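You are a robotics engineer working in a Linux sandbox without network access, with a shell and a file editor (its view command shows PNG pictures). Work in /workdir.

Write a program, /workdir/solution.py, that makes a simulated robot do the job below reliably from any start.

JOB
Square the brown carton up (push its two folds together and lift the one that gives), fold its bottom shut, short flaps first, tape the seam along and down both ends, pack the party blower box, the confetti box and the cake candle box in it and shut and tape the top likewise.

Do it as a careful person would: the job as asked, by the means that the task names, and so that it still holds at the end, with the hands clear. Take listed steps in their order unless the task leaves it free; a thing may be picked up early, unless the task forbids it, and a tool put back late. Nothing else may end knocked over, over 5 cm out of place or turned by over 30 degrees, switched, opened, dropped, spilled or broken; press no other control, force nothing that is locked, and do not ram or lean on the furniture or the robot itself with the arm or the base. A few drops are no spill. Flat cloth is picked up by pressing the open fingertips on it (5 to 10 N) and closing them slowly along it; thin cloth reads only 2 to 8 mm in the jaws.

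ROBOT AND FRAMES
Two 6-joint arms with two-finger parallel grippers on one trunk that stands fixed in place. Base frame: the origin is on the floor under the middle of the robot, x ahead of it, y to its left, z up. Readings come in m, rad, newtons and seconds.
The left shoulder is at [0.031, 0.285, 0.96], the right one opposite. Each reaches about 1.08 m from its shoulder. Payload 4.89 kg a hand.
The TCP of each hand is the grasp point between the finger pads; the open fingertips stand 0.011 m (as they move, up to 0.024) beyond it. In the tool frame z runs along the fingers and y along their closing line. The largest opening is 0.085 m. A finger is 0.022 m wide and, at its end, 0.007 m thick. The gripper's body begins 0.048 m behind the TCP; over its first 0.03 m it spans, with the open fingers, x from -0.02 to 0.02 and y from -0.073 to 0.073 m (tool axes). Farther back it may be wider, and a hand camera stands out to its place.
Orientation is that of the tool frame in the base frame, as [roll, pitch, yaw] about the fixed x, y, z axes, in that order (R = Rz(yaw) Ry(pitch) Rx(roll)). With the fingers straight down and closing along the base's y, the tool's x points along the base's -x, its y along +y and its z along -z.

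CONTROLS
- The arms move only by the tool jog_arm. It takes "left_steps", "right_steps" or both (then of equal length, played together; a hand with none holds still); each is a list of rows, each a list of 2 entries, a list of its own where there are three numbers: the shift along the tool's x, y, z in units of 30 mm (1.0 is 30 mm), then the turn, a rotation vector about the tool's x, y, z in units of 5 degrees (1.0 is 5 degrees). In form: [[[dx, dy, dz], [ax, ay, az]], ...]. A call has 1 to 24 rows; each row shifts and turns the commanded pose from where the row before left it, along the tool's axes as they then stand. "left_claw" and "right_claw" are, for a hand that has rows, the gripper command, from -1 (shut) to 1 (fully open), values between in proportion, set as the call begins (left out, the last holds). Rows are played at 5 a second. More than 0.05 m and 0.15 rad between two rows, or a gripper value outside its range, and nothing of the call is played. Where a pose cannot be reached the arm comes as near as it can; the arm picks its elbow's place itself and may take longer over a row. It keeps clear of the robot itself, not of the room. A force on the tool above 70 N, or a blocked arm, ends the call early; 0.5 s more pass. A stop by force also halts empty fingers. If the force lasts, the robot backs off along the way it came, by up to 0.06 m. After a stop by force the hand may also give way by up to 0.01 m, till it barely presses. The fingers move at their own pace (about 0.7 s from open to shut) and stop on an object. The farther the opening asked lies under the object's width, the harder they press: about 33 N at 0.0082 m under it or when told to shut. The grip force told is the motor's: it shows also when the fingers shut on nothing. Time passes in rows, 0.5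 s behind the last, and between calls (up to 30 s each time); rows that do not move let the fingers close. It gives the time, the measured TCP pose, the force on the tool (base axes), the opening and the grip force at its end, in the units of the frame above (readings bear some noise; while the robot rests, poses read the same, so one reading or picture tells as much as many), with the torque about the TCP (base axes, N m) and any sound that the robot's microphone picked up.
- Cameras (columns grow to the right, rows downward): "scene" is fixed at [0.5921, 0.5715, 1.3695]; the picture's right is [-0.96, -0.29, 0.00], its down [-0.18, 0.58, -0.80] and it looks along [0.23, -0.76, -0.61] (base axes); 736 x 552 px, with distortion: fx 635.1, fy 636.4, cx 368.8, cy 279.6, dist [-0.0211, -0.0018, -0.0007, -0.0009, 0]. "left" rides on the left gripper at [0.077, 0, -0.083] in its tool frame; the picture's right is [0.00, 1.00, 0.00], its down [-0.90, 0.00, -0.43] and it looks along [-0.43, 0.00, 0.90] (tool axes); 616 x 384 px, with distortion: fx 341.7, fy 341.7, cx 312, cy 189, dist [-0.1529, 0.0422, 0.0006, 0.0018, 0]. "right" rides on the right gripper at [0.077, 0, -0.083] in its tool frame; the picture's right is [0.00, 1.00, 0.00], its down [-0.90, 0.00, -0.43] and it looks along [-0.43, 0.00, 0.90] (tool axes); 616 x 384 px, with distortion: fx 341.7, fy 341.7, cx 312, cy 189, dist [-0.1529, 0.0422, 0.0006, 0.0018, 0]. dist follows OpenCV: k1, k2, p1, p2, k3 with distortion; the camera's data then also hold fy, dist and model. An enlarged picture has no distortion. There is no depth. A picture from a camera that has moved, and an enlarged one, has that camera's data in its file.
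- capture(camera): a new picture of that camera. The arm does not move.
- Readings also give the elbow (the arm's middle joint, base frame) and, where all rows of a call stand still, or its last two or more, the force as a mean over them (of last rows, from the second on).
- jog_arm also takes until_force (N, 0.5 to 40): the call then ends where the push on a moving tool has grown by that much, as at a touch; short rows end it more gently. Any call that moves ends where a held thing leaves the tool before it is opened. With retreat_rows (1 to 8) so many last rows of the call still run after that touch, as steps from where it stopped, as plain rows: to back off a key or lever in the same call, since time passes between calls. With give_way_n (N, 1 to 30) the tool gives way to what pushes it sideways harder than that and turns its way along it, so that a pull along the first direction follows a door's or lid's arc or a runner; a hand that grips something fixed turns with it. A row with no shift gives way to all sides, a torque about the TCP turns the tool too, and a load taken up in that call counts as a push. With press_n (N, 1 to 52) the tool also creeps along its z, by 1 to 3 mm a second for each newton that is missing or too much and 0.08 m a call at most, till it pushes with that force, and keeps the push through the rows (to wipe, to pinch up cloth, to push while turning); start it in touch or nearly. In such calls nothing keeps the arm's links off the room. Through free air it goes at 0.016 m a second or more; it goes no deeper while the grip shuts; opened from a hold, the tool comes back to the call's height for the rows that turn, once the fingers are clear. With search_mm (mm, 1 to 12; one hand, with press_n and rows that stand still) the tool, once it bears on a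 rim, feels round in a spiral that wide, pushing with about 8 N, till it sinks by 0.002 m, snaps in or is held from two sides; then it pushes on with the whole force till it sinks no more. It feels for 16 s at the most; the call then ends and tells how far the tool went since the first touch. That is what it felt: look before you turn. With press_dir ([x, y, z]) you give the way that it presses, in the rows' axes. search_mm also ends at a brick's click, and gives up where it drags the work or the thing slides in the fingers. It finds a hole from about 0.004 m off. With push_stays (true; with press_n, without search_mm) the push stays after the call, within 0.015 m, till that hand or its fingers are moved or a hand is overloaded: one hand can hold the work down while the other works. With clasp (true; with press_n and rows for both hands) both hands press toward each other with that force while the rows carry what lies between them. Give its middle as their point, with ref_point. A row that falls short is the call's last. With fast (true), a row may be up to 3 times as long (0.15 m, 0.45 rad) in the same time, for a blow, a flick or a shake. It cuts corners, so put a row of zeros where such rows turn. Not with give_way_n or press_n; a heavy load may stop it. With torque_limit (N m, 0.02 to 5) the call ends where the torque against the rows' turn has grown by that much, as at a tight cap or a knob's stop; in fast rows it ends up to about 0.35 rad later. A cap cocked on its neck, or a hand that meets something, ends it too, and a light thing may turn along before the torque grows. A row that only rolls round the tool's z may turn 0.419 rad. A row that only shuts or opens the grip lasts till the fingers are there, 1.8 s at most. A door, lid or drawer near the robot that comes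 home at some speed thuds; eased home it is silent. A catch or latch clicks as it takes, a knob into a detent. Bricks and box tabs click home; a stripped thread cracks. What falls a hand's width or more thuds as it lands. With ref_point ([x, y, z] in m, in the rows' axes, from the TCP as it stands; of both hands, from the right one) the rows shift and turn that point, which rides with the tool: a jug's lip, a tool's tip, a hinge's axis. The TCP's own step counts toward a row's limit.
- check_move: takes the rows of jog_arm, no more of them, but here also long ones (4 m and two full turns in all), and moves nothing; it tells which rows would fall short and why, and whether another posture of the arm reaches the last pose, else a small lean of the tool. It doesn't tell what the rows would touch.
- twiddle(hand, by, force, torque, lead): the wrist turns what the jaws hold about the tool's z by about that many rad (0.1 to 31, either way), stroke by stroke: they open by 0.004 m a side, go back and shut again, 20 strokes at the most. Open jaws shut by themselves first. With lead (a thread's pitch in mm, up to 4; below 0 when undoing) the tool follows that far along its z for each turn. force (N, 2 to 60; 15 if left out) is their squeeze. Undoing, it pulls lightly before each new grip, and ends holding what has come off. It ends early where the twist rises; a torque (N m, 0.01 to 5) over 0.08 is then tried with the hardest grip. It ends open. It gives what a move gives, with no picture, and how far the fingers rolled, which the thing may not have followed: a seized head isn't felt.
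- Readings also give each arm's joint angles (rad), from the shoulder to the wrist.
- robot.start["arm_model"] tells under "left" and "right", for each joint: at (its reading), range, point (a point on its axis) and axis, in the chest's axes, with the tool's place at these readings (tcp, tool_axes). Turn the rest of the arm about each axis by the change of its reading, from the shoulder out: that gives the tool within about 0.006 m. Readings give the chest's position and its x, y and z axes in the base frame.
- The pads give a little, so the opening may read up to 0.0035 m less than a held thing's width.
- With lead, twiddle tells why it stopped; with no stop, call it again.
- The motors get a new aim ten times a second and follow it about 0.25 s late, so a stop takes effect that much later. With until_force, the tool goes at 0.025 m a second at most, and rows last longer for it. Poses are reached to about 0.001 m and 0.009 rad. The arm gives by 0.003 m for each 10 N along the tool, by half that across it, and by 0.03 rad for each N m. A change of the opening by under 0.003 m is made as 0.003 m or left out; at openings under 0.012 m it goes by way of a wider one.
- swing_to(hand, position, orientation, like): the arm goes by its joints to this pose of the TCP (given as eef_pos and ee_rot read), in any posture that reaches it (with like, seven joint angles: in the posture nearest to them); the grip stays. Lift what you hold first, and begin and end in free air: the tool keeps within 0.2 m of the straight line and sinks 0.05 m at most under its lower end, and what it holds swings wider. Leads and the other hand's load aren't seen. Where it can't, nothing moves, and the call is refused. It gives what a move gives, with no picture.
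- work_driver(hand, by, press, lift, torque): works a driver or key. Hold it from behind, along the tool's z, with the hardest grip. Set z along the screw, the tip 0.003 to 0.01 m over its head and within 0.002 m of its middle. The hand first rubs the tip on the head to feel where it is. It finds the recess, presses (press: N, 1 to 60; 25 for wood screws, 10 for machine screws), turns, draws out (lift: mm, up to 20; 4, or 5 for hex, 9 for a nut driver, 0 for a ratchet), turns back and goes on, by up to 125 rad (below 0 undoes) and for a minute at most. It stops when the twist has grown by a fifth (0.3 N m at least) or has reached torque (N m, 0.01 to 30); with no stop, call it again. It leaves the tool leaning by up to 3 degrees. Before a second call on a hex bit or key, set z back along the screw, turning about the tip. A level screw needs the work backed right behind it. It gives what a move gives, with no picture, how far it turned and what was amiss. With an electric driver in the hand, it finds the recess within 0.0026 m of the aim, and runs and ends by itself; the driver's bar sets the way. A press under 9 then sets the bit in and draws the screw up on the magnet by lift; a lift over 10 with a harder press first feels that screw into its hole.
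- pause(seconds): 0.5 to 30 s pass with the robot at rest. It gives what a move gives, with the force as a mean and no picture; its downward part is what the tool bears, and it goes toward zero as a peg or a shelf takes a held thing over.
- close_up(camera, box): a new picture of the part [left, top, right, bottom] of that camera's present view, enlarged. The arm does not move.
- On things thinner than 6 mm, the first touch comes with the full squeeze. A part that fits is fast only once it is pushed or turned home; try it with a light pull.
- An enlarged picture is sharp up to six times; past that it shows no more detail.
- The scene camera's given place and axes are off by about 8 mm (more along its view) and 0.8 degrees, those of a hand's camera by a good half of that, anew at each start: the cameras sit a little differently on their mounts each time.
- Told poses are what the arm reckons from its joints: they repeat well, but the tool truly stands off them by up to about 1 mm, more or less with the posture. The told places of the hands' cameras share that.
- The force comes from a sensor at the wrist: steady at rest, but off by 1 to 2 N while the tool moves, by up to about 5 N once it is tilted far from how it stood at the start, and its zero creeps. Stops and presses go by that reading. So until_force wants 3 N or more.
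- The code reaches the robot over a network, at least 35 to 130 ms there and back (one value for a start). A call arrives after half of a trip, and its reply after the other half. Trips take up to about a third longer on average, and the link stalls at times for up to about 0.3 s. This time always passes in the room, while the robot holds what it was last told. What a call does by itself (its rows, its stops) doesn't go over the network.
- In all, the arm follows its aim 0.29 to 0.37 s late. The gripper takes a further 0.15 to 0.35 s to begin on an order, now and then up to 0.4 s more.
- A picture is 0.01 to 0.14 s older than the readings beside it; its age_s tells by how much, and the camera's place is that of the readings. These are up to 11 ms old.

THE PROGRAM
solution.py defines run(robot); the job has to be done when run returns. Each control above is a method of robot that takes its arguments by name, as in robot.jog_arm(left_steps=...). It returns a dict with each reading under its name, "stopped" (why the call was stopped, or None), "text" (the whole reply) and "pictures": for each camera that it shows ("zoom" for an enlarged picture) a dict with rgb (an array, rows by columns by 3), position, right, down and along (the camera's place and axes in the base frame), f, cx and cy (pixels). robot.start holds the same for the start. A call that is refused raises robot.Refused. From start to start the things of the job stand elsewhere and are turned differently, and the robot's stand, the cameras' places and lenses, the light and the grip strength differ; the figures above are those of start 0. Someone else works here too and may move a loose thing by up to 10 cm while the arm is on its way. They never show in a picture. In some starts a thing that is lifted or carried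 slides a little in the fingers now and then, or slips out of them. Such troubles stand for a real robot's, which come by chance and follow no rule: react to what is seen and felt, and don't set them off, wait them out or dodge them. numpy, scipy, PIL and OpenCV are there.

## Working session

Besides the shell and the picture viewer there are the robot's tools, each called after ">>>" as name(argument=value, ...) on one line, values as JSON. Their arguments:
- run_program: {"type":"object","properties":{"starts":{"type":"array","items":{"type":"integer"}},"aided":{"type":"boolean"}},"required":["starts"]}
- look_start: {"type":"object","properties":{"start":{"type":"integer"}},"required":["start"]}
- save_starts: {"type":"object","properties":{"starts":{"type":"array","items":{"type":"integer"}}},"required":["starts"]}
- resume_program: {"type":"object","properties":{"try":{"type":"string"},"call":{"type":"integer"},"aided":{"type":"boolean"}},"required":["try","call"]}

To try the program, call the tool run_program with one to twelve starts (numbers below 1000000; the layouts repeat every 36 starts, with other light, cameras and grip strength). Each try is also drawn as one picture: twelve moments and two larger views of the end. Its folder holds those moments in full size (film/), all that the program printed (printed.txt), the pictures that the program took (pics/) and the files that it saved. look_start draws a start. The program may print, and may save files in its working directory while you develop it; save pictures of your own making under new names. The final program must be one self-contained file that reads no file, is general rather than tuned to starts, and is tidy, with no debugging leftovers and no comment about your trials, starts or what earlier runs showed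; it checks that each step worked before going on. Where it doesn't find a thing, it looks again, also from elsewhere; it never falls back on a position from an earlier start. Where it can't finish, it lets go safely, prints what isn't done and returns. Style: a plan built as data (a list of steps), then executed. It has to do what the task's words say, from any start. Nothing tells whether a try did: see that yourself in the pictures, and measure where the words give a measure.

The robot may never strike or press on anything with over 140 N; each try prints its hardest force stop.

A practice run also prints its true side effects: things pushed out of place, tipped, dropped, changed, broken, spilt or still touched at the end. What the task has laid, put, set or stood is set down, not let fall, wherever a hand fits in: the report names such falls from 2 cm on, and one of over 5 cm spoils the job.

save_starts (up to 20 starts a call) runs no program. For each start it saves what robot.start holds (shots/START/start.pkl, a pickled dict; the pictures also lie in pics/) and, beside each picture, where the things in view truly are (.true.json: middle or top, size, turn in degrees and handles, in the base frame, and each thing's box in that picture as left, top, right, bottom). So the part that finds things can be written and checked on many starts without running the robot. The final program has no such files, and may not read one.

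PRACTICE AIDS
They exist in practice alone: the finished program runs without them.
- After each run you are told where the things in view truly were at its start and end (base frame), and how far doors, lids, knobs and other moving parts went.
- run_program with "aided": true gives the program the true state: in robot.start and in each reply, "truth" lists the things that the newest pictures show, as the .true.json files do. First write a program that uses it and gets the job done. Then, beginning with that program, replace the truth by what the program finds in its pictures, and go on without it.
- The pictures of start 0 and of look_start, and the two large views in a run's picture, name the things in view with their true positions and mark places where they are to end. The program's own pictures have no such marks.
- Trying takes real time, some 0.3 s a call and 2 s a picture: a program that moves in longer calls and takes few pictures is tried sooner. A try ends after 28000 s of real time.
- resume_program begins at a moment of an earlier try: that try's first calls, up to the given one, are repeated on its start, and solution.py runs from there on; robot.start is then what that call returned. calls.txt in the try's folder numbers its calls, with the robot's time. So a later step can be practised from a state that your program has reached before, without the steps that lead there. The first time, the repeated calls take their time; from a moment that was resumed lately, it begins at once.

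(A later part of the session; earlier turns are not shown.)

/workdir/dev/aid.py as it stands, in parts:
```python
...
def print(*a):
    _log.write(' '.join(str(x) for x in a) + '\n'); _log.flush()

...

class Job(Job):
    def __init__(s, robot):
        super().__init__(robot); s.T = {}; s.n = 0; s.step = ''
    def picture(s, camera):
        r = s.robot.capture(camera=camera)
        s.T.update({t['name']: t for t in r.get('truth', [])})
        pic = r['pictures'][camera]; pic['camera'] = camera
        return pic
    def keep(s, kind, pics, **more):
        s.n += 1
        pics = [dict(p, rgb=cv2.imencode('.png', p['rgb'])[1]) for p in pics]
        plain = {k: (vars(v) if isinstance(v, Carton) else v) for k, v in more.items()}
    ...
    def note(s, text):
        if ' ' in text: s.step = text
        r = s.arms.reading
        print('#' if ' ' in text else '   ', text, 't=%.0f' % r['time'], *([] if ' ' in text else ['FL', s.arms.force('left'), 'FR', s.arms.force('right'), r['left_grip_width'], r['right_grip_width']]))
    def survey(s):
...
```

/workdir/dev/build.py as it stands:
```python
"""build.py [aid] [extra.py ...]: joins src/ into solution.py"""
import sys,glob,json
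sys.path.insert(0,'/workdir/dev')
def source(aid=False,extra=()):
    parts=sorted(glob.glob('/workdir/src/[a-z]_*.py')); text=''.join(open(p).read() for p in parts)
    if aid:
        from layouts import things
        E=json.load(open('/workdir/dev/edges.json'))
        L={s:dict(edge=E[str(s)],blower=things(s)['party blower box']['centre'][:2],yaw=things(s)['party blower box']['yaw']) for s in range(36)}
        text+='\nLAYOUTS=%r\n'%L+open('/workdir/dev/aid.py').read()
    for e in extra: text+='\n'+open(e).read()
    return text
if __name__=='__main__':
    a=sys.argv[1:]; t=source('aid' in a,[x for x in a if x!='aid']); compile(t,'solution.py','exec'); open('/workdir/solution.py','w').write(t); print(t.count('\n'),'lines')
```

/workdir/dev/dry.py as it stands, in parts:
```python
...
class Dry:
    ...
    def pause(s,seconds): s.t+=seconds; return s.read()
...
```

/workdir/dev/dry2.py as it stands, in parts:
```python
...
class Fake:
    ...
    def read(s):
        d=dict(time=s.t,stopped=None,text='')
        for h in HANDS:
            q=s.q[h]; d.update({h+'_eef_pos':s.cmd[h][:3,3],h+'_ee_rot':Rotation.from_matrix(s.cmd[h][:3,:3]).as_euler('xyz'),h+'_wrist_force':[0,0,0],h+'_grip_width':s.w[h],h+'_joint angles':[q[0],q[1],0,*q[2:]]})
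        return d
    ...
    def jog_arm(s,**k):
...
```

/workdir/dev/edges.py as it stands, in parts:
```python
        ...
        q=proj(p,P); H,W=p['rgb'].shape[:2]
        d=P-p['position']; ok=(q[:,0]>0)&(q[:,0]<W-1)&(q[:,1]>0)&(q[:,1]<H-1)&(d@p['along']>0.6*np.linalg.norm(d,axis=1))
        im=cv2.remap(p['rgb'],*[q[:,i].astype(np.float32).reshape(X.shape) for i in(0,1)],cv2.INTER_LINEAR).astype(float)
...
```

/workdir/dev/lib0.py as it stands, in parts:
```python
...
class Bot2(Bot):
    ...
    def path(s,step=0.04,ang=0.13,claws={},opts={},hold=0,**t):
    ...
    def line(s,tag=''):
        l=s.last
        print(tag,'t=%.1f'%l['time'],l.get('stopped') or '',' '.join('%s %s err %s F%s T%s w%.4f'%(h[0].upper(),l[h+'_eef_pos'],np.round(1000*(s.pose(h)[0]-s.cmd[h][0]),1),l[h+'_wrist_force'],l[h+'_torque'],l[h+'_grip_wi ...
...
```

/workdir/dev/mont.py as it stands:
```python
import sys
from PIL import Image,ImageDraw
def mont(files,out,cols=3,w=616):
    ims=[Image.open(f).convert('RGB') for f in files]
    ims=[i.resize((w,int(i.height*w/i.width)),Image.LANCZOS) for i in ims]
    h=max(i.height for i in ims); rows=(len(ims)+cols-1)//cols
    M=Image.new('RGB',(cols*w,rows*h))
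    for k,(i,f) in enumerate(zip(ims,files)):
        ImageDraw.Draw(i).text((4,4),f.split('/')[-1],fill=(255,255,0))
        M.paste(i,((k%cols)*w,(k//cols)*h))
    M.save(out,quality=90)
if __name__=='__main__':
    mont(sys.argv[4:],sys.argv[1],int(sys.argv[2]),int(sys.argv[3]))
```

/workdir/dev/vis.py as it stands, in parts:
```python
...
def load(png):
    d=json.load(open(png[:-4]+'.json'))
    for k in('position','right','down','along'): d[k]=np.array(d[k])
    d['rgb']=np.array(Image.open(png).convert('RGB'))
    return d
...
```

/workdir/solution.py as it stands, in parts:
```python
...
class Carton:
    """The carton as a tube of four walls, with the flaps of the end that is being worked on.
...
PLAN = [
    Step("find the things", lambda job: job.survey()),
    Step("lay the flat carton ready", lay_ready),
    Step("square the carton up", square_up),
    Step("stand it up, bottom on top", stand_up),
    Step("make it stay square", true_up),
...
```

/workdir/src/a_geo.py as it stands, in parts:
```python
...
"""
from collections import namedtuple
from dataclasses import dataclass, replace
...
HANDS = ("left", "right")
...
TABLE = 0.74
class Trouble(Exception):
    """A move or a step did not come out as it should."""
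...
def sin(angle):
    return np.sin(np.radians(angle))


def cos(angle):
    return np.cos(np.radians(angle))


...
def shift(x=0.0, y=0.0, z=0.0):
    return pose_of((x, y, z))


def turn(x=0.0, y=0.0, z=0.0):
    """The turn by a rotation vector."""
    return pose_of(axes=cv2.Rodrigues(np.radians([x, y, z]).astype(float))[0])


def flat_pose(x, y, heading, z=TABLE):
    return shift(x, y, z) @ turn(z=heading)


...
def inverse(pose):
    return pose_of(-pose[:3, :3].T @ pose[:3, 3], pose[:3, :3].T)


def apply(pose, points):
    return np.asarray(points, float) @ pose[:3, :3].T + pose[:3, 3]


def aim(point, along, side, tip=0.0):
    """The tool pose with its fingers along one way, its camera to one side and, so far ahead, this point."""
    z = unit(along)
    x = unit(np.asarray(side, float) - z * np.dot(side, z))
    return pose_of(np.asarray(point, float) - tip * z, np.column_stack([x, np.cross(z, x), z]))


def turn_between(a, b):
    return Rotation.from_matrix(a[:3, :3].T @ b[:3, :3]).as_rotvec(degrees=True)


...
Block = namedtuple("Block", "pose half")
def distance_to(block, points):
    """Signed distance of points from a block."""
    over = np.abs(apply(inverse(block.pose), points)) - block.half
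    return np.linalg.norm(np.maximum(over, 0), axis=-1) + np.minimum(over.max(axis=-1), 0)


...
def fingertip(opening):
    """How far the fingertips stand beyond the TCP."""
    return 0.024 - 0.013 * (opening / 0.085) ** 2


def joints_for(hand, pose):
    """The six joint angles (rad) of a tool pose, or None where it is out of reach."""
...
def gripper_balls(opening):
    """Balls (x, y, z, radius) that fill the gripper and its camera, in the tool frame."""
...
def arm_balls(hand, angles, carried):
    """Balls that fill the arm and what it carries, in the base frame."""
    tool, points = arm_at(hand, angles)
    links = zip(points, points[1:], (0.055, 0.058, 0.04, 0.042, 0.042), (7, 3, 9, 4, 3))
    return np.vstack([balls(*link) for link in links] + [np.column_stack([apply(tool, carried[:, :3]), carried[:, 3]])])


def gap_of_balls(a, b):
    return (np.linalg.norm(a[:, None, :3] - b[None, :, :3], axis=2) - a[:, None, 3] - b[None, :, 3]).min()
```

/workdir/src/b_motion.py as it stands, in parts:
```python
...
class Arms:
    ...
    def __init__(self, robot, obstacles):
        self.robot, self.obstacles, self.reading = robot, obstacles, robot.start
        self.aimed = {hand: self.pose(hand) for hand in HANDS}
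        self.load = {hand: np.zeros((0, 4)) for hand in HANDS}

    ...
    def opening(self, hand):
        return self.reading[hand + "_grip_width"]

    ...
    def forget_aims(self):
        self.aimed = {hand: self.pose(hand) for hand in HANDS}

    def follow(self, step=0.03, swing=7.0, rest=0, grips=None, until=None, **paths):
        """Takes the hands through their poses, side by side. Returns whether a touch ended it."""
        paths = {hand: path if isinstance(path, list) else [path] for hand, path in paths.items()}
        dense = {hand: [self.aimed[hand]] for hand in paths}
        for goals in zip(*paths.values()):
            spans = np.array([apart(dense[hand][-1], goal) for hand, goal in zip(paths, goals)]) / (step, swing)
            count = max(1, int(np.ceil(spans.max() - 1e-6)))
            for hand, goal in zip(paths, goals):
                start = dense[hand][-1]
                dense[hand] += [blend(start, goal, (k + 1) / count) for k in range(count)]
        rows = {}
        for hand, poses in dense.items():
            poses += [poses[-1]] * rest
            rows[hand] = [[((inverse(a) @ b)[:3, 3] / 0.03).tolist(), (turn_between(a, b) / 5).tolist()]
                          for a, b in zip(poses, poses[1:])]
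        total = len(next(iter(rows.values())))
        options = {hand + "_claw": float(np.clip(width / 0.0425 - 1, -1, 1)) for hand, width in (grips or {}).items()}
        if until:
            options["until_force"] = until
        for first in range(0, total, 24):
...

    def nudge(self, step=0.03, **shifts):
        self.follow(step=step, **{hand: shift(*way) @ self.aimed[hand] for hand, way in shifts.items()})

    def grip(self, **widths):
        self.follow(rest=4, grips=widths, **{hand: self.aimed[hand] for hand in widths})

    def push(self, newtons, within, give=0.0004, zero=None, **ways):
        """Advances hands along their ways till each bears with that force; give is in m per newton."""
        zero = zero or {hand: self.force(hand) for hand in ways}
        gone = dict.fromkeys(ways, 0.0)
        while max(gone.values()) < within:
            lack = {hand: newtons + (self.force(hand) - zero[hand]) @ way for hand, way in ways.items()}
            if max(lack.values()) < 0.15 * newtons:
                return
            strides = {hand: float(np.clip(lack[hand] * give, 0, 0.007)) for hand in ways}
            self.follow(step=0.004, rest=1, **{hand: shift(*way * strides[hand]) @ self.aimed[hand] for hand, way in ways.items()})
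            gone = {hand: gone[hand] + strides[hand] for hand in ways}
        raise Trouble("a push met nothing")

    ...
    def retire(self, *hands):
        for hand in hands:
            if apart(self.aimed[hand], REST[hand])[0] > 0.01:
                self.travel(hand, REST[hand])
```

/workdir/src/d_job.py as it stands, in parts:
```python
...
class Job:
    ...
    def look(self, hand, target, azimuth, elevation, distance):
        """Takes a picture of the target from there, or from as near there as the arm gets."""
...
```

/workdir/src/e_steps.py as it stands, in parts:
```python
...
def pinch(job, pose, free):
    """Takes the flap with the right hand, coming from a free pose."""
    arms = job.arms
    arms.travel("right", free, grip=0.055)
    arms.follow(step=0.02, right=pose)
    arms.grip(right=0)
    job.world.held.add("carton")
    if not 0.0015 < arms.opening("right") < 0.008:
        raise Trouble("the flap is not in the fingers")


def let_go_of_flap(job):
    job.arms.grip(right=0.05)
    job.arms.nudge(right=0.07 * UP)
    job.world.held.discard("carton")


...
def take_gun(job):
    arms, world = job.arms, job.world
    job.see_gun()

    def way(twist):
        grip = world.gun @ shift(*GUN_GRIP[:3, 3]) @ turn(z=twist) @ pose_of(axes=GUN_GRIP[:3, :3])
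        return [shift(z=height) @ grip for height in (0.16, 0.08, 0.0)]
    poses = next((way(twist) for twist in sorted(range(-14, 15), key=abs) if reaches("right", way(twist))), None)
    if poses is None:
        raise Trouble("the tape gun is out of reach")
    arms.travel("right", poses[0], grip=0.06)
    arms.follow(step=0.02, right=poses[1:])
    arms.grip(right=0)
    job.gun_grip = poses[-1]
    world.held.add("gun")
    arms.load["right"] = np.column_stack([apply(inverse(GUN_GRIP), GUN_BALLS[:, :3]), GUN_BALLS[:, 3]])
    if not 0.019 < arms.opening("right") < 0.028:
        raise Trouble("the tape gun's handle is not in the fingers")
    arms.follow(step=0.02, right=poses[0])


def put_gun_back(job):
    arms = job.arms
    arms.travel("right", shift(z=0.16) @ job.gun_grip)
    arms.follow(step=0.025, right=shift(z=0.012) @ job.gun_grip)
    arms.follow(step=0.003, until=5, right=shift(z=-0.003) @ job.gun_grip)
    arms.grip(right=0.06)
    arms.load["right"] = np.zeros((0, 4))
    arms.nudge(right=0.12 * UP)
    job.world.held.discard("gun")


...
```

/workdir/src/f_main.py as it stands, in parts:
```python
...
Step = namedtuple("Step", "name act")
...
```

>>> run_program(starts=[9], aided=true)

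```text
start 9: the program ran to its end; ended at 164 s after 75 calls; force stops 0; side effects: party carton is still touched; party carton left is still touched; party carton back bottom is still touched; picture: runs/038_start9/film.png
truly, at the start (base frame, m): brown carton middle [0.78, -0.185, 0.742], turned -90.0 degrees; party blower box middle [0.714, 0.096, 0.768], turned -5.0 degrees; brown carton inside top [0.735, -0.185, 0.818], turned -90.0 degrees; confetti box middle [0.719, 0.191, 0.767], turned -1.0 degrees; cake candle box middle [0.709, 0.001, 0.763], turned -5.0 degrees; brown carton back bottom flap middle [0.691, -0.335, 0.751], turned to 0.0 degrees (shut 90.0, open 0.0); brown carton back wall middle [0.78, -0.335, 0.751], turned to 178.0 degrees (shut 90.0, open 0.0); order board middle [0.714, 0.096, 0.745], turned -3.0 degrees; red tape gun middle [0.791, -0.58, 0.769], turned 0.0 degrees; brown carton back top flap middle [0.869, -0.335, 0.751], turned to 0.0 degrees (shut 90.0, open 0.0); brown carton front bottom flap middle [0.691, -0.185, 0.742], turned to 0.0 degrees (shut 90.0, open 0.0); brown carton left bottom flap middle [0.695, -0.15, 0.748], turned to 0.0 degrees (shut 90.0, open 0.0); brown carton left wall middle [0.78, -0.15, 0.748], turned to 2.0 degrees (shut 90.0, open 0.0); brown carton front top flap middle [0.869, -0.185, 0.742], turned to 0.0 degrees (shut 90.0, open 0.0); brown carton left top flap middle [0.865, -0.15, 0.748], turned to 0.0 degrees (shut 90.0, open 0.0)
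truly, at the end (base frame, m): brown carton middle [0.71, -0.287, 0.867], turned -40.0 degrees; party blower box middle [0.714, 0.096, 0.768], turned -5.0 degrees; confetti box middle [0.719, 0.191, 0.767], turned -1.0 degrees; cake candle box middle [0.709, 0.001, 0.763], turned -5.0 degrees; brown carton back bottom flap middle [0.699, -0.136, 0.957], turned to -0.4 degrees (shut 90.0, open 0.0); brown carton left bottom flap middle [0.619, -0.141, 0.952], turned to 0.4 degrees (shut 90.0, open 0.0); brown carton left wall middle [0.62, -0.14, 0.867], turned to 135.0 degrees (shut 90.0, open 0.0); brown carton back wall middle [0.7, -0.135, 0.869], turned to 45.0 degrees (shut 90.0, open 0.0); brown carton front bottom flap middle [0.709, -0.288, 0.956], turned to 0.0 degrees (shut 90.0, open 0.0); brown carton left top flap middle [0.62, -0.139, 0.782], turned to -1.3 degrees (shut 90.0, open 0.0); brown carton front top flap middle [0.712, -0.286, 0.778], turned to 0.6 degrees (shut 90.0, open 0.0); brown carton back top flap middle [0.702, -0.134, 0.78], turned to 0.0 degrees (shut 90.0, open 0.0); brown carton right top flap middle [0.792, -0.281, 0.783], turned to 1.0 degrees (shut 90.0, open 0.0); order board middle [0.714, 0.096, 0.745], turned -3.0 degrees; carton leaflet middle [1.08, -0.26, 0.873], turned -90.0 degrees; red tape gun middle [0.791, -0.58, 0.769], turned 0.0 degrees
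truly, parts that move: brown carton back bottom flap turns from 90 (shut) to 0 (open) degrees: 0 at the start, -9.3 to 1.3 on the way, -0.4 at the end; brown carton back wall turns from 90 (shut) to 0 (open) degrees: 178 at the start, 45 to 178 on the way, 45 at the end; brown carton back top flap turns from 90 (shut) to 0 (open) degrees: 0 at the start, 0 to 0 on the way, 0 at the end; brown carton front bottom flap turns from 90 (shut) to 0 (open) degrees: 0 at the start, 0 to 0 on the way, 0 at the end; brown carton left bottom flap turns from 90 (shut) to 0 (open) degrees: 0 at the start, 0 to 0.4 on the way, 0.4 at the end; brown carton left wall turns from 90 (shut) to 0 (open) degrees: 2 at the start, 2 to 135 on the way, 135 at the end; brown carton front top flap turns from 90 (shut) to 0 (open) degrees: 0 at the start, 0 to 2.4 on the way, 0.6 at the end; brown carton left top flap turns from 90 (shut) to 0 (open) degrees: 0 at the start, -1.3 to 0 on the way, -1.3 at the end
```

```bash
cd /workdir; cat runs/038_start9/log.txt | cut -c1-300
```

```text
# find the things t=0
  layout 9 (0.7800 -0.2600) h-0.0 c2 f0 0 0 -0
# lay the flat carton ready t=35
  carton (0.7806 -0.2892) h0.3 c2 f-0 0 0 -0  off guess 0.6 0.8 mm 0.3 deg
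# square the carton up t=69
  carton (0.7808 -0.3522) h0.1 c43 f0 0 0 -0  off guess -0.0 1.2 mm -0.2 deg
# stand it up, bottom on top t=116
  carton (0.6990 -0.2140) h49.7 c46 f0 0 -0 -0  off guess -3.7 -1.8 mm -0.3 deg
# make it stay square t=146
Could not make it stay square: a move ended early: stopped in row 14 (left hand): the held thing left the tool; the commanded pose is now the measured one. Not done: make it stay square; fold the bottom's short flaps; fold the bottom's long flaps; tape the bottom
```

View /workdir/runs/038_start9/film.png

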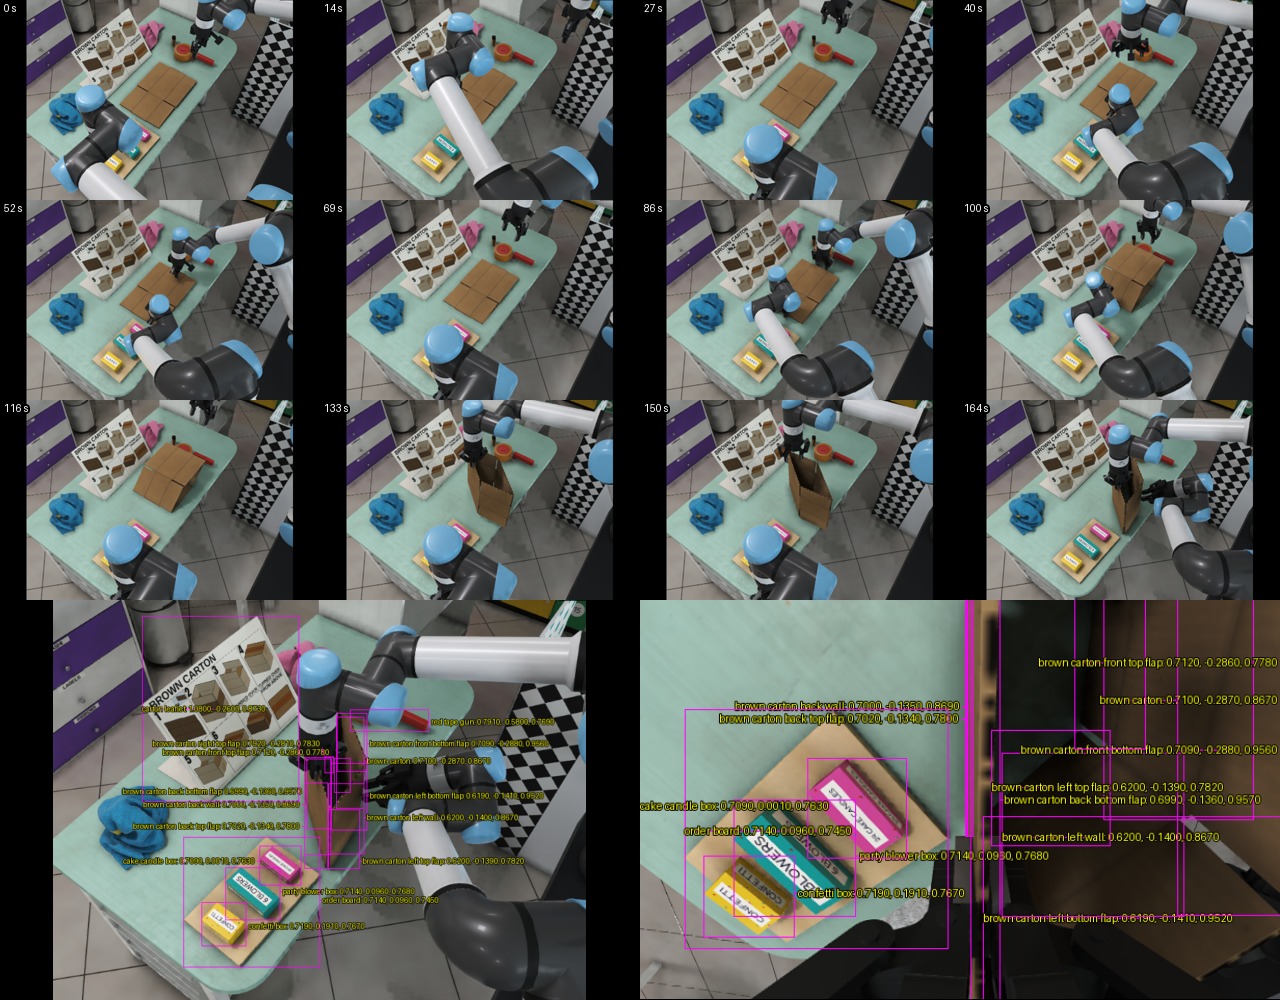

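```bash
cd /workdir; python3 - <<'E'
p='src/b_motion.py'; s=open(p).read()
a=s.index("        rows = {}\n"); b=s.index("    def nudge")
s=s[:a]+'''        ahead = {hand: poses[1:] + [poses[-1]] * rest for hand, poses in dense.items()}
        options = {hand + "_claw": float(np.clip(width / 0.0425 - 1, -1, 1)) for hand, width in (grips or {}).items()}
        if until:
            options["until_force"] = until
        while any(ahead.values()):
            played = self.play({hand: poses[:24] for hand, poses in ahead.items()}, options)
            if played is None:
                return True
            ahead = {hand: poses[played:] for hand, poses in ahead.items()}
        return False

    def play(self, paths, options):
        """One call of the robot. Returns how many rows are done with, or None after a touch."""
        rows = {hand + "_steps": [[((inverse(a) @ b)[:3, 3] / 0.03).tolist(), (turn_between(a, b) / 5).tolist()]
                                  for a, b in zip([self.aimed[hand]] + poses, poses)] for hand, poses in paths.items()}
        try:
            self.reading = self.robot.jog_arm(**rows, **options)
        except self.robot.Refused as refusal:
            raise Trouble(f"a move was refused: {refusal}") from refusal
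        stop = self.reading["stopped"]
        if not stop and "short" not in self.reading["text"]:
            self.aimed.update({hand: poses[-1] for hand, poses in paths.items()})
            return len(next(iter(paths.values())))
        self.forget_aims()
        if stop and "as much as was asked" in stop:
            return None
        lost = re.search(r"row (\\d+) \\((\\w+) hand\\): the held thing left", stop or "")
        if lost and lost[2] not in self.holding:
            return max(1, int(lost[1]) - 2)
        raise Trouble(f"a move ended early: {stop or 'out of reach'}")

'''+s[b:]
s=s.replace("""        self.load = {hand""","""        self.holding = set()
        self.load = {hand""")
s=s.replace("""        self.follow(rest=4, grips=widths, **{hand: self.aimed[hand] for hand in widths})
""","""        self.follow(rest=4, grips=widths, **{hand: self.aimed[hand] for hand in widths})

    def take(self, hand, width, least, most, what):
        \"\"\"Closes the fingers to that width and checks that the thing is between them.\"\"\"
        self.grip(**{hand: width})
        self.holding.add(hand)
        if not least < self.opening(hand) < most:
            raise Trouble(f"{what} is not in the fingers")

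    def release(self, hand, width):
        self.holding.discard(hand)
        self.load[hand] = np.zeros((0, 4))
        self.grip(**{hand: width})
""")
open(p,'w').write(s)
p='src/a_geo.py'; s=open(p).read(); s=s.replace("from collections import","import re\nfrom collections import"); open(p,'w').write(s)
p='src/e_steps.py'; s=open(p).read()
s=s.replace("""    arms.grip(right=0)
    job.world.held.add("carton")
    if not 0.0015 < arms.opening("right") < 0.008:
        raise Trouble("the flap is not in the fingers")
""","""    job.world.held.add("carton")
    arms.take("right", 0, 0.0015, 0.008, "the flap")
""").replace("    job.arms.grip(right=0.05)\n","    job.arms.release(\"right\", 0.05)\n")
s=s.replace("""    arms.grip(right=0)
    job.gun_grip""","""    job.gun_grip""").replace("""    if not 0.019 < arms.opening("right") < 0.028:
        raise Trouble("the tape gun's handle is not in the fingers")
""","""    arms.take("right", 0, 0.019, 0.028, "the tape gun's handle")
""").replace("""    arms.grip(right=0.06)
    arms.load["right"] = np.zeros((0, 4))
""","""    arms.release("right", 0.06)
""")
open(p,'w').write(s)
p='dev/aid.py'; s=open(p).read()
s=s.replace("""class Job(Job):
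    def __init__(s, robot):
        super().__init__(robot); s.T = {}; s.n = 0; s.step = ''
""","""RESUME = None
class Counted:
    def __init__(s, robot):
        s.robot = robot; s.Refused = robot.Refused; s.start = robot.start; s.calls = 0
        if RESUME: s.calls = RESUME['calls']; s.start = dict(s.pause(seconds=0.5), pictures={})
    def __getattr__(s, name):
        def call(**k):
            s.calls += 1
            return getattr(s.robot, name)(**k)
        return call
KEEP = ('gun_grip',)
class Job(Job):
    def __init__(s, robot):
        super().__init__(Counted(robot)); s.T = {}; s.n = 0; s.step = ''
        if RESUME:
            import base64
            d = pickle.loads(base64.b64decode(RESUME['state'])); d['world']['carton'] = Carton(**d['world']['carton'])
            vars(s.world).update(d['world']); vars(s).update(d['job']); del PLAN[:[p.name for p in PLAN].index(RESUME['step'])]
    def checkpoint(s):
        w = dict(vars(s.world), carton=s.world.carton and vars(s.world.carton))
        pickle.dump(dict(calls=s.robot.calls, step=s.step, world=w, job={k: getattr(s, k) for k in KEEP + ('n',) if hasattr(s, k)}), open('state%03d.pkl' % s.robot.calls, 'wb'))
""")
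s=s.replace("        if ' ' in text: s.step = text\n","        if ' ' in text: s.step = text; s.checkpoint()\n").replace("'t=%.0f' % r['time'],","'t=%.0f call %d' % (r['time'], s.robot.calls),")
open(p,'w').write(s)
E
cat > dev/resume.py <<'E'
"""resume.py RUN CALL [extra]: builds a solution.py that goes on from that checkpoint"""
import sys,glob,pickle,base64
sys.path.insert(0,'/workdir/dev')
from build import source
d=glob.glob('/workdir/runs/%03d_*'%int(sys.argv[1]))[0]; raw=open(d+'/state%03d.pkl'%int(sys.argv[2]),'rb').read(); st=pickle.loads(raw)
t=source(True,sys.argv[3:])+'\nRESUME=%r\n'%dict(calls=st['calls'],step=st['step'],state=base64.b64encode(raw).decode())
compile(t,'s','exec'); open('/workdir/solution.py','w').write(t); print(d.split('/')[-1],st['calls'],st['step'])
E
cat > dev/log.sh <<'E'
for d in $(ls -d /workdir/runs/*/ | sort | tail -${1:-1}); do echo "== $d"; cut -c1-${2:-220} $d/log.txt; done
E
python3 dev/build.py aid
```

```text
929 lines
```

>>> run_program(starts=[9], aided=true)

```text
start 9: the program ran to its end; ended at 397 s after 168 calls; force stops 0; side effects: none; picture: runs/039_start9/film.png
truly, at the start (base frame, m): brown carton middle [0.78, -0.185, 0.742], turned -90.0 degrees; party blower box middle [0.714, 0.096, 0.768], turned -5.0 degrees; brown carton inside top [0.735, -0.185, 0.818], turned -90.0 degrees; confetti box middle [0.719, 0.191, 0.767], turned -1.0 degrees; cake candle box middle [0.709, 0.001, 0.763], turned -5.0 degrees; brown carton back bottom flap middle [0.691, -0.335, 0.751], turned to 0.0 degrees (shut 90.0, open 0.0); brown carton back wall middle [0.78, -0.335, 0.751], turned to 178.0 degrees (shut 90.0, open 0.0); order board middle [0.714, 0.096, 0.745], turned -3.0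 degrees; red tape gun middle [0.791, -0.58, 0.769], turned 0.0 degrees; brown carton back top flap middle [0.869, -0.335, 0.751], turned to 0.0 degrees (shut 90.0, open 0.0); brown carton front bottom flap middle [0.691, -0.185, 0.742], turned to 0.0 degrees (shut 90.0, open 0.0); brown carton left bottom flap middle [0.695, -0.15, 0.748], turned to 0.0 degrees (shut 90.0, open 0.0); brown carton left wall middle [0.78, -0.15, 0.748], turned to 2.0 degrees (shut 90.0, open 0.0); brown carton front top flap middle [0.869, -0.185, 0.742], turned to 0.0 degrees (shut 90.0, open 0.0); brown carton left top flap middle [0.865, -0.15, 0.748], turned to 0.0 degrees (shut 90.0, open 0.0)
truly, at the end (base frame, m): brown carton middle [0.643, -0.28, 0.866], turned -39.0 degrees; party blower box middle [0.714, 0.096, 0.768], turned -5.0 degrees; brown carton inside top [0.692, -0.22, 0.911], turned -39.0 degrees; confetti box middle [0.719, 0.191, 0.767], turned -1.0 degrees; cake candle box middle [0.709, 0.001, 0.763], turned -5.0 degrees; brown carton front bottom flap middle [0.668, -0.25, 0.917], turned to 90.4 degrees (shut 90.0, open 0.0); brown carton left bottom flap middle [0.636, -0.175, 0.912], turned to 91.3 degrees (shut 90.0, open 0.0); brown carton back bottom flap middle [0.718, -0.192, 0.917], turned to 90.4 degrees (shut 90.0, open 0.0); brown carton right bottom flap middle [0.75, -0.268, 0.912], turned to 92.4 degrees (shut 90.0, open 0.0); brown carton left wall middle [0.607, -0.15, 0.866], turned to 89.0 degrees (shut 90.0, open 0.0); brown carton right wall middle [0.779, -0.292, 0.866], turned to 89.0 degrees (shut 90.0, open 0.0); brown carton back wall middle [0.743, -0.163, 0.866], turned to 91.0 degrees (shut 90.0, open 0.0); brown carton front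 top flap middle [0.644, -0.279, 0.778], turned to 0.5 degrees (shut 90.0, open 0.0); brown carton left top flap middle [0.606, -0.15, 0.782], turned to -1.0 degrees (shut 90.0, open 0.0); brown carton back top flap middle [0.742, -0.163, 0.778], turned to 1.6 degrees (shut 90.0, open 0.0)
truly, parts that move: brown carton back bottom flap turns from 90 (shut) to 0 (open) degrees: 0 at the start, -12.9 to 90.5 on the way, 90.4 at the end; brown carton back wall turns from 90 (shut) to 0 (open) degrees: 178 at the start, 45 to 178 on the way, 91 at the end; brown carton back top flap turns from 90 (shut) to 0 (open) degrees: 0 at the start, -0.2 to 2.5 on the way, 1.6 at the end; brown carton front bottom flap turns from 90 (shut) to 0 (open) degrees: 0 at the start, -1.1 to 90.5 on the way, 90.4 at the end; brown carton left bottom flap turns from 90 (shut) to 0 (open) degrees: 0 at the start, 0 to 159.2 on the way, 91.3 at the end; brown carton left wall turns from 90 (shut) to 0 (open) degrees: 2 at the start, 2 to 135 on the way, 89 at the end; brown carton front top flap turns from 90 (shut) to 0 (open) degrees: 0 at the start, 0 to 2.3 on the way, 0.5 at the end; brown carton left top flap turns from 90 (shut) to 0 (open) degrees: 0 at the start, -1.1 to 0 on the way, -1 at the end
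```

```bash
cd /workdir; sh dev/log.sh
```

```text
== /workdir/runs/039_start9/
# find the things t=0 call 0
  layout 9 (0.7800 -0.2600) h-0.0 c2 f0 0 0 -0
# lay the flat carton ready t=34 call 18
  carton (0.7804 -0.2891) h0.1 c2 f-0 0 0 -0  off guess 0.4 0.9 mm 0.1 deg
# square the carton up t=68 call 34
  carton (0.7802 -0.3518) h0.1 c42 f0 0 0 -0  off guess -0.2 2.0 mm -0.0 deg
# stand it up, bottom on top t=116 call 55
  carton (0.7015 -0.2195) h49.9 c47 f0 0 0 -0  off guess -6.3 -7.3 mm -0.1 deg
# make it stay square t=146 call 68
  carton (0.6985 -0.2142) h49.9 c86 f0 0 -1 -0  off guess 2.1 5.7 mm -0.0 deg
# fold the bottom's short flaps t=186 call 84
  carton (0.6935 -0.2130) h48.8 c88 f-1 85 -1 93  off guess -2.3 4.6 mm -1.1 deg
# fold the bottom's long flaps t=220 call 96
  carton (0.6881 -0.2205) h48.2 c89 f46 87 40 92  off guess -9.2 -0.9 mm -0.7 deg
# tape the bottom t=248 call 107
  carton (0.6886 -0.2215) h48.2 c89 f90 91 90 92  off guess -0.4 -1.0 mm 0.1 deg
    wall t=350 call 153 FL [ 0.4 -1.1 19.9] FR [-7.2  4.7 -2.1] 0.0 0.022
    cut t=353 call 154 FL [ 4.2 -3.8 18.9] FR [-11.4   9.4   5. ] 0.0 0.022
    off t=357 call 155 FL [ 3.7 -2.6 19.8] FR [-0.8 -0.8 -3.4] 0.0 0.022
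  carton (0.6930 -0.2212) h50.5 c89 f90 91 90 92  off guess 3.1 -3.1 mm 2.2 deg
```

```bash
cd /workdir; ls runs/039_start9/pics/*.png | tail -6; python3 dev/mont.py v/a.jpg 2 800 $(ls runs/039_start9/pics/*.png | tail -6)
```

```text
runs/039_start9/pics/136_right.png
runs/039_start9/pics/146_right.png
runs/039_start9/pics/149_right.png
runs/039_start9/pics/151_right.png
runs/039_start9/pics/203_right.png
runs/039_start9/pics/205_right.png
```

View /workdir/v/a.jpg

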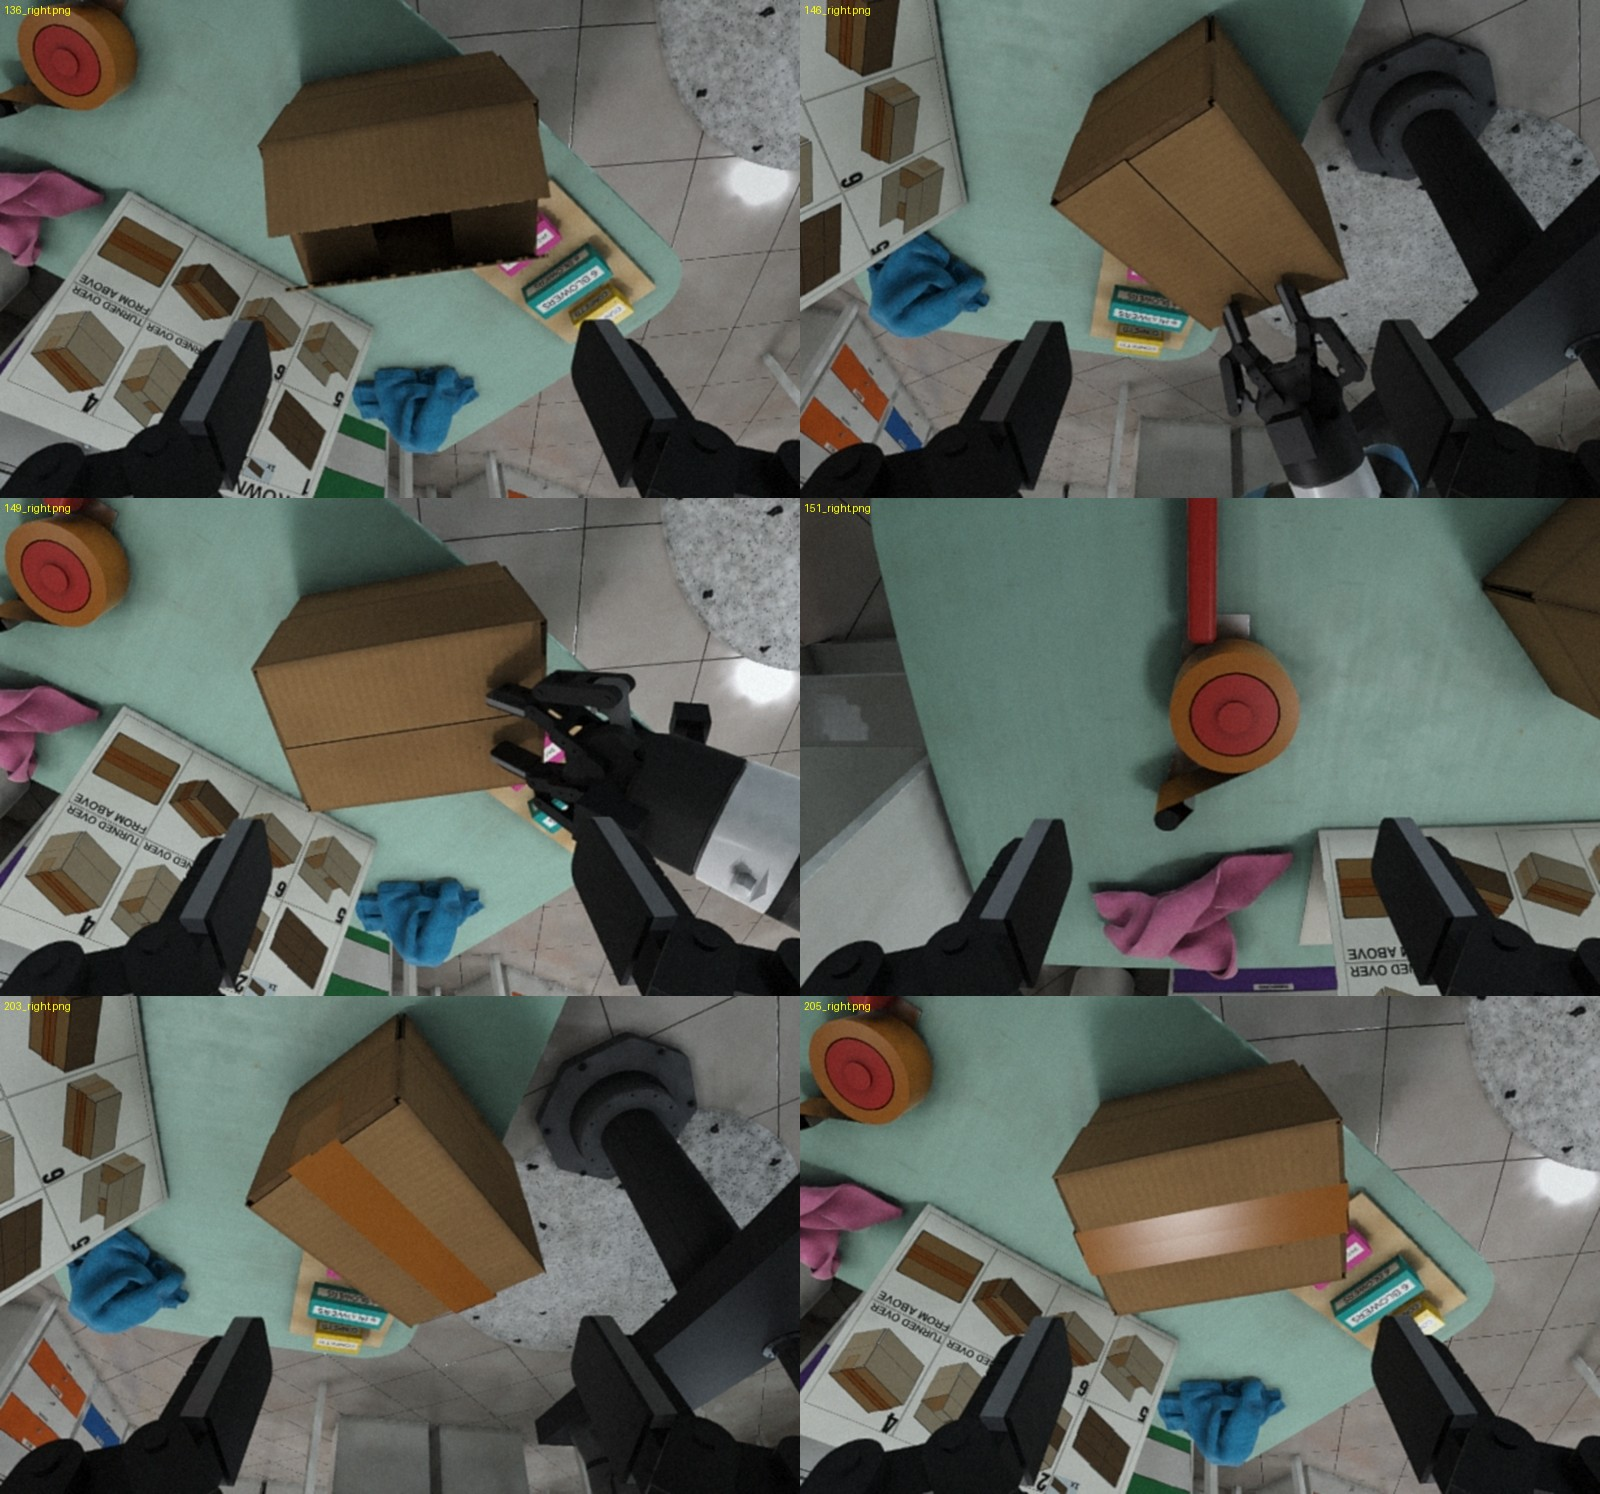

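```bash
cd /workdir; tail -4 runs/039_start9/calls.txt | cut -c1-150; ls runs/039_start9; cat > dev/x_ends.py <<'E'
def look_ends(job):
    c=job.world.carton; out=[]
    for hand,way in(('left',1),('right',-1)):
        job.arms.retire(*[h for h in HANDS if h!=hand])
        P=apply(c.frame,(0,way*0.113,c.rim-0.03))
        pic=job.look(hand,P,c.heading+90*way+(0 if way>0 else -35),35,0.28)
        us=np.arange(-0.09,0.09,0.0004); vs=np.arange(0.02,-0.12,-0.0004); U,V=np.meshgrid(us,vs)
        Q=apply(c.frame,np.stack([U.ravel(),np.full(U.size,way*0.1135),c.rim+0.002+V.ravel()],1))-pic['position']
        x,y=Q@pic['right']/(Q@pic['along']),Q@pic['down']/(Q@pic['along']); r=x*x+y*y; g=1+pic['dist'][0]*r+pic['dist'][1]*r*r
        im=cv2.remap(pic['rgb'],(pic['cx']+pic['f']*x*g).reshape(U.shape).astype('f4'),(pic['cy']+pic['f']*y*g).reshape(U.shape).astype('f4'),cv2.INTER_CUBIC)
        im=cv2.convertScaleAbs(im,alpha=1.6)
        for k in range(0,11): cv2.line(im,(0,50+25*k),(14,50+25*k),(255,255,0)); cv2.putText(im,str(10*k),(16,54+25*k),0,0.35,(255,255,0))
        out.append(im)
    job.n+=1; cv2.imwrite('ends%d.png'%job.n,np.hstack(out)[...,::-1])
E
cat > dev/x1.py <<'E'
PLAN[:]=[Step('look at ends',look_ends)]
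E
python3 - <<'E'
import pickle,base64,sys
sys.path.insert(0,'/workdir/dev')
st=pickle.load(open('/workdir/runs/039_start9/state107.pkl','rb'))
st['world']['carton'].update(x=0.693,y=-0.2212,heading=50.5,flaps=(90,91,90,92)); st['calls']=168; st['step']='look at ends'
pickle.dump(st,open('/workdir/runs/039_start9/state168.pkl','wb'))
E
python3 dev/resume.py 39 168 dev/x_ends.py dev/x1.py
```

```text
165 393.3 s jog_arm
166 393.4 s capture
167 396.9 s jog_arm
168 397.0 s capture
calls.txt
film
film.png
log.txt
look01.pkl
look02.pkl
look03.pkl
look04.pkl
look05.pkl
look06.pkl
look07.pkl
look08.pkl
look09.pkl
look10.pkl
pics
printed.txt
solution.py
state000.pkl
state018.pkl
state034.pkl
state055.pkl
state068.pkl
state084.pkl
state096.pkl
state107.pkl
039_start9 168 look at ends
```

>>> resume_program(try="039_start9", call=168, aided=true)

```text
start 9: the program ran to its end; ended at 412 s after 7 calls; force stops 0; side effects: none; picture: runs/040_start9/film.png
truly, at the start (base frame, m): brown carton middle [0.78, -0.185, 0.742], turned -90.0 degrees; party blower box middle [0.714, 0.096, 0.768], turned -5.0 degrees; brown carton inside top [0.735, -0.185, 0.818], turned -90.0 degrees; confetti box middle [0.719, 0.191, 0.767], turned -1.0 degrees; cake candle box middle [0.709, 0.001, 0.763], turned -5.0 degrees; brown carton back bottom flap middle [0.691, -0.335, 0.751], turned to 0.0 degrees (shut 90.0, open 0.0); brown carton back wall middle [0.78, -0.335, 0.751], turned to 178.0 degrees (shut 90.0, open 0.0); order board middle [0.714, 0.096, 0.745], turned -3.0 degrees; red tape gun middle [0.791, -0.58, 0.769], turned 0.0 degrees; brown carton back top flap middle [0.869, -0.335, 0.751], turned to 0.0 degrees (shut 90.0, open 0.0);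 brown carton front bottom flap middle [0.691, -0.185, 0.742], turned to 0.0 degrees (shut 90.0, open 0.0); brown carton left bottom flap middle [0.695, -0.15, 0.748], turned to 0.0 degrees (shut 90.0, open 0.0); brown carton left wall middle [0.78, -0.15, 0.748], turned to 2.0 degrees (shut 90.0, open 0.0); brown carton front top flap middle [0.869, -0.185, 0.742], turned to 0.0 degrees (shut 90.0, open 0.0); brown carton left top flap middle [0.865, -0.15, 0.748], turned to 0.0 degrees (shut 90.0, open 0.0)
truly, at the end (base frame, m): brown carton middle [0.643, -0.28, 0.866], turned -39.0 degrees; party blower box middle [0.714, 0.096, 0.768], turned -5.0 degrees; brown carton inside top [0.692, -0.22, 0.911], turned -39.0 degrees; confetti box middle [0.719, 0.191, 0.767], turned -1.0 degrees; cake candle box middle [0.709, 0.001, 0.763], turned -5.0 degrees; brown carton right bottom flap middle [0.75, -0.268, 0.912], turned to 92.4 degrees (shut 90.0, open 0.0); brown carton right wall middle [0.779, -0.292, 0.866], turned to 89.0 degrees (shut 90.0, open 0.0); brown carton front bottom flap middle [0.668, -0.25, 0.917], turned to 90.4 degrees (shut 90.0, open 0.0); brown carton back bottom flap middle [0.718, -0.192, 0.917], turned to 90.4 degrees (shut 90.0, open 0.0); brown carton right top flap middle [0.779, -0.292, 0.782], turned to 1.0 degrees (shut 90.0, open 0.0); brown carton back wall middle [0.743, -0.163, 0.866], turned to 91.0 degrees (shut 90.0, open 0.0); red tape gun middle [0.791, -0.582, 0.769], turned 0.0 degrees; brown carton left bottom flap middle [0.636, -0.175, 0.912], turned to 91.3 degrees (shut 90.0, open 0.0); brown carton front top flap middle [0.644, -0.279, 0.778], turned to 0.5 degrees (shut 90.0, open 0.0); brown carton back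 top flap middle [0.742, -0.163, 0.778], turned to 1.6 degrees (shut 90.0, open 0.0); carton leaflet middle [1.08, -0.26, 0.873], turned -90.0 degrees
truly, parts that move: brown carton back bottom flap turns from 90 (shut) to 0 (open) degrees: 0 at the start, -12.9 to 90.5 on the way, 90.4 at the end; brown carton back wall turns from 90 (shut) to 0 (open) degrees: 178 at the start, 45 to 178 on the way, 91 at the end; brown carton back top flap turns from 90 (shut) to 0 (open) degrees: 0 at the start, -0.2 to 2.5 on the way, 1.6 at the end; brown carton front bottom flap turns from 90 (shut) to 0 (open) degrees: 0 at the start, -1.1 to 90.5 on the way, 90.4 at the end; brown carton left bottom flap turns from 90 (shut) to 0 (open) degrees: 0 at the start, 0 to 159.2 on the way, 91.3 at the end; brown carton left wall turns from 90 (shut) to 0 (open) degrees: 2 at the start, 2 to 135 on the way, 89 at the end; brown carton front top flap turns from 90 (shut) to 0 (open) degrees: 0 at the start, 0 to 2.3 on the way, 0.5 at the end; brown carton left top flap turns from 90 (shut) to 0 (open) degrees: 0 at the start, -1.1 to 0 on the way, -1 at the end
```

```bash
cd /workdir; ls runs/040_start9; cp runs/040_start9/ends*.png v/a.png; tail -3 runs/040_start9/calls.txt
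```

```text
calls.txt
ends8.png
film
film.png
log.txt
pics
printed.txt
solution.py
state169.pkl
173 407.4 s jog_arm
174 411.8 s jog_arm
175 411.9 s capture
```

View /workdir/v/a.png

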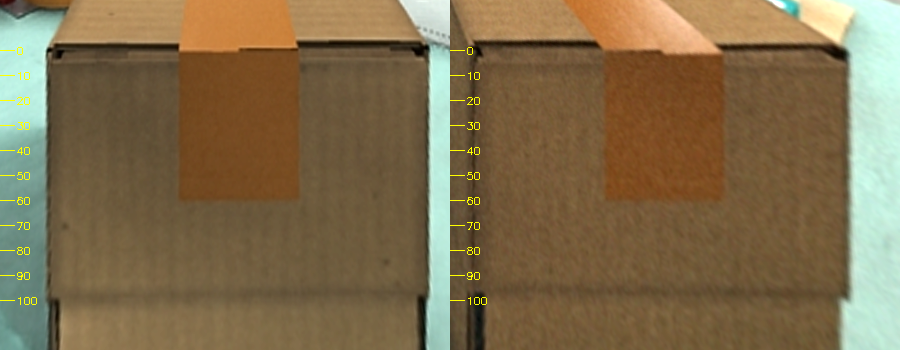

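```bash
cd /workdir; cat > dev/clasp.py <<'E'
exec(open('/workdir/src/a_geo.py').read())
np.set_printoptions(precision=2,suppress=True,linewidth=200)
G=gripper_balls(0.05)
def hand(way,al,be,back=0):
    z=np.array([cos(al)*sin(be),-way*sin(al),-cos(al)*cos(be)])
    return aim((0,way*(0.1135+0.011*cos(al)+back),0),z,(0,way,0),fingertip(0.05))
def path(C,E,pe,lead):
    P=[]
    for k in np.linspace(0,1,9):
        ky=min(1,k/lead); kt=np.clip((k-(0.0 if lead==1 else 0.15))/(1-(0 if lead==1 else .15)),0,1)
        P.append(flat_pose(*(np.array(C)+(np.array(E)-C)*ky),50+(pe-50)*ky,TABLE+0.126+(0.078-0.126)*kt+0.05*sin(180*k)**0.5 if k<1 else TABLE+0.078)@turn(y=90*kt))
    return P
def margin(h,way,al,be,P,edge):
    m=9; last=None
    poses=[P[0]@hand(way,al,be,0.03)]+[p@hand(way,al,be) for p in P]+[P[-1]@hand(way,al,be,0.02)]
    for T in poses:
        q=joints_for(h,T)
        if q is None: return -1
        if last is not None and np.abs(q-last).max()>1.2: return -1
        last=q; B=arm_balls(h,q,G)
        tab=(distance_to(Block(shift(edge+.4,0,TABLE-.05+0.05),np.array([.4,1,.05])),B[:-12,:3])-B[:-12,3]).min()
        m=min(m,(q[2]-0.25),(min(q[4],np.pi-q[4])-0.3),(3.02-abs(q[5])),(q[3]+1.1),tab*20+.2,gap_of_balls(B[:17],B[26:])*10)
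    return m
for pe in(-15,0,15,30):
  for dx in(0.11,0.15):
    for lead in(1,0.5):
      out=[]
      for h,way in(('left',1),('right',-1)):
        best=max((min(margin(h,way,al,be,path((e+cx,y),(max(e+dx,0.6+dx),y),pe,lead),e) for e,cx,y in((0.58,0.12,-0.2),(0.58,0.12,-0.26),(0.675,0.10,-0.21))),al,be) for al in(22,30,40,50) for be in range(30,91,10))
        out.append('%s m%.2f al%d be%d'%(h,*best))
      print(pe,dx,lead,*out,flush=True)
E
time python3 dev/clasp.py
```

```text
-15 0.11 1 left m0.25 al50 be80 right m0.01 al22 be40
-15 0.11 0.5 left m0.25 al50 be80 right m0.01 al22 be40
-15 0.15 1 left m0.19 al50 be90 right m-1.00 al50 be90
-15 0.15 0.5 left m0.19 al50 be90 right m-1.00 al50 be90
0 0.11 1 left m0.35 al50 be80 right m-1.00 al50 be90
0 0.11 0.5 left m0.35 al50 be80 right m-1.00 al50 be90
0 0.15 1 left m0.35 al50 be80 right m-1.00 al50 be90
0 0.15 0.5 left m0.35 al50 be80 right m-1.00 al50 be90
15 0.11 1 left m0.41 al30 be50 right m-1.00 al50 be90
15 0.11 0.5 left m0.41 al30 be50 right m-1.00 al50 be90
15 0.15 1 left m0.37 al50 be70 right m-1.00 al50 be90
15 0.15 0.5 left m0.37 al50 be70 right m-1.00 al50 be90
30 0.11 1 left m0.41 al30 be50 right m-1.00 al50 be90
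30 0.11 0.5 left m0.41 al30 be50 right m-1.00 al50 be90
30 0.15 1 left m0.41 al30 be50 right m-1.00 al50 be90
30 0.15 0.5 left m0.41 al30 be50 right m-1.00 al50 be90
real	0m6.016s
user	0m6.084s
sys	0m0.056s
```

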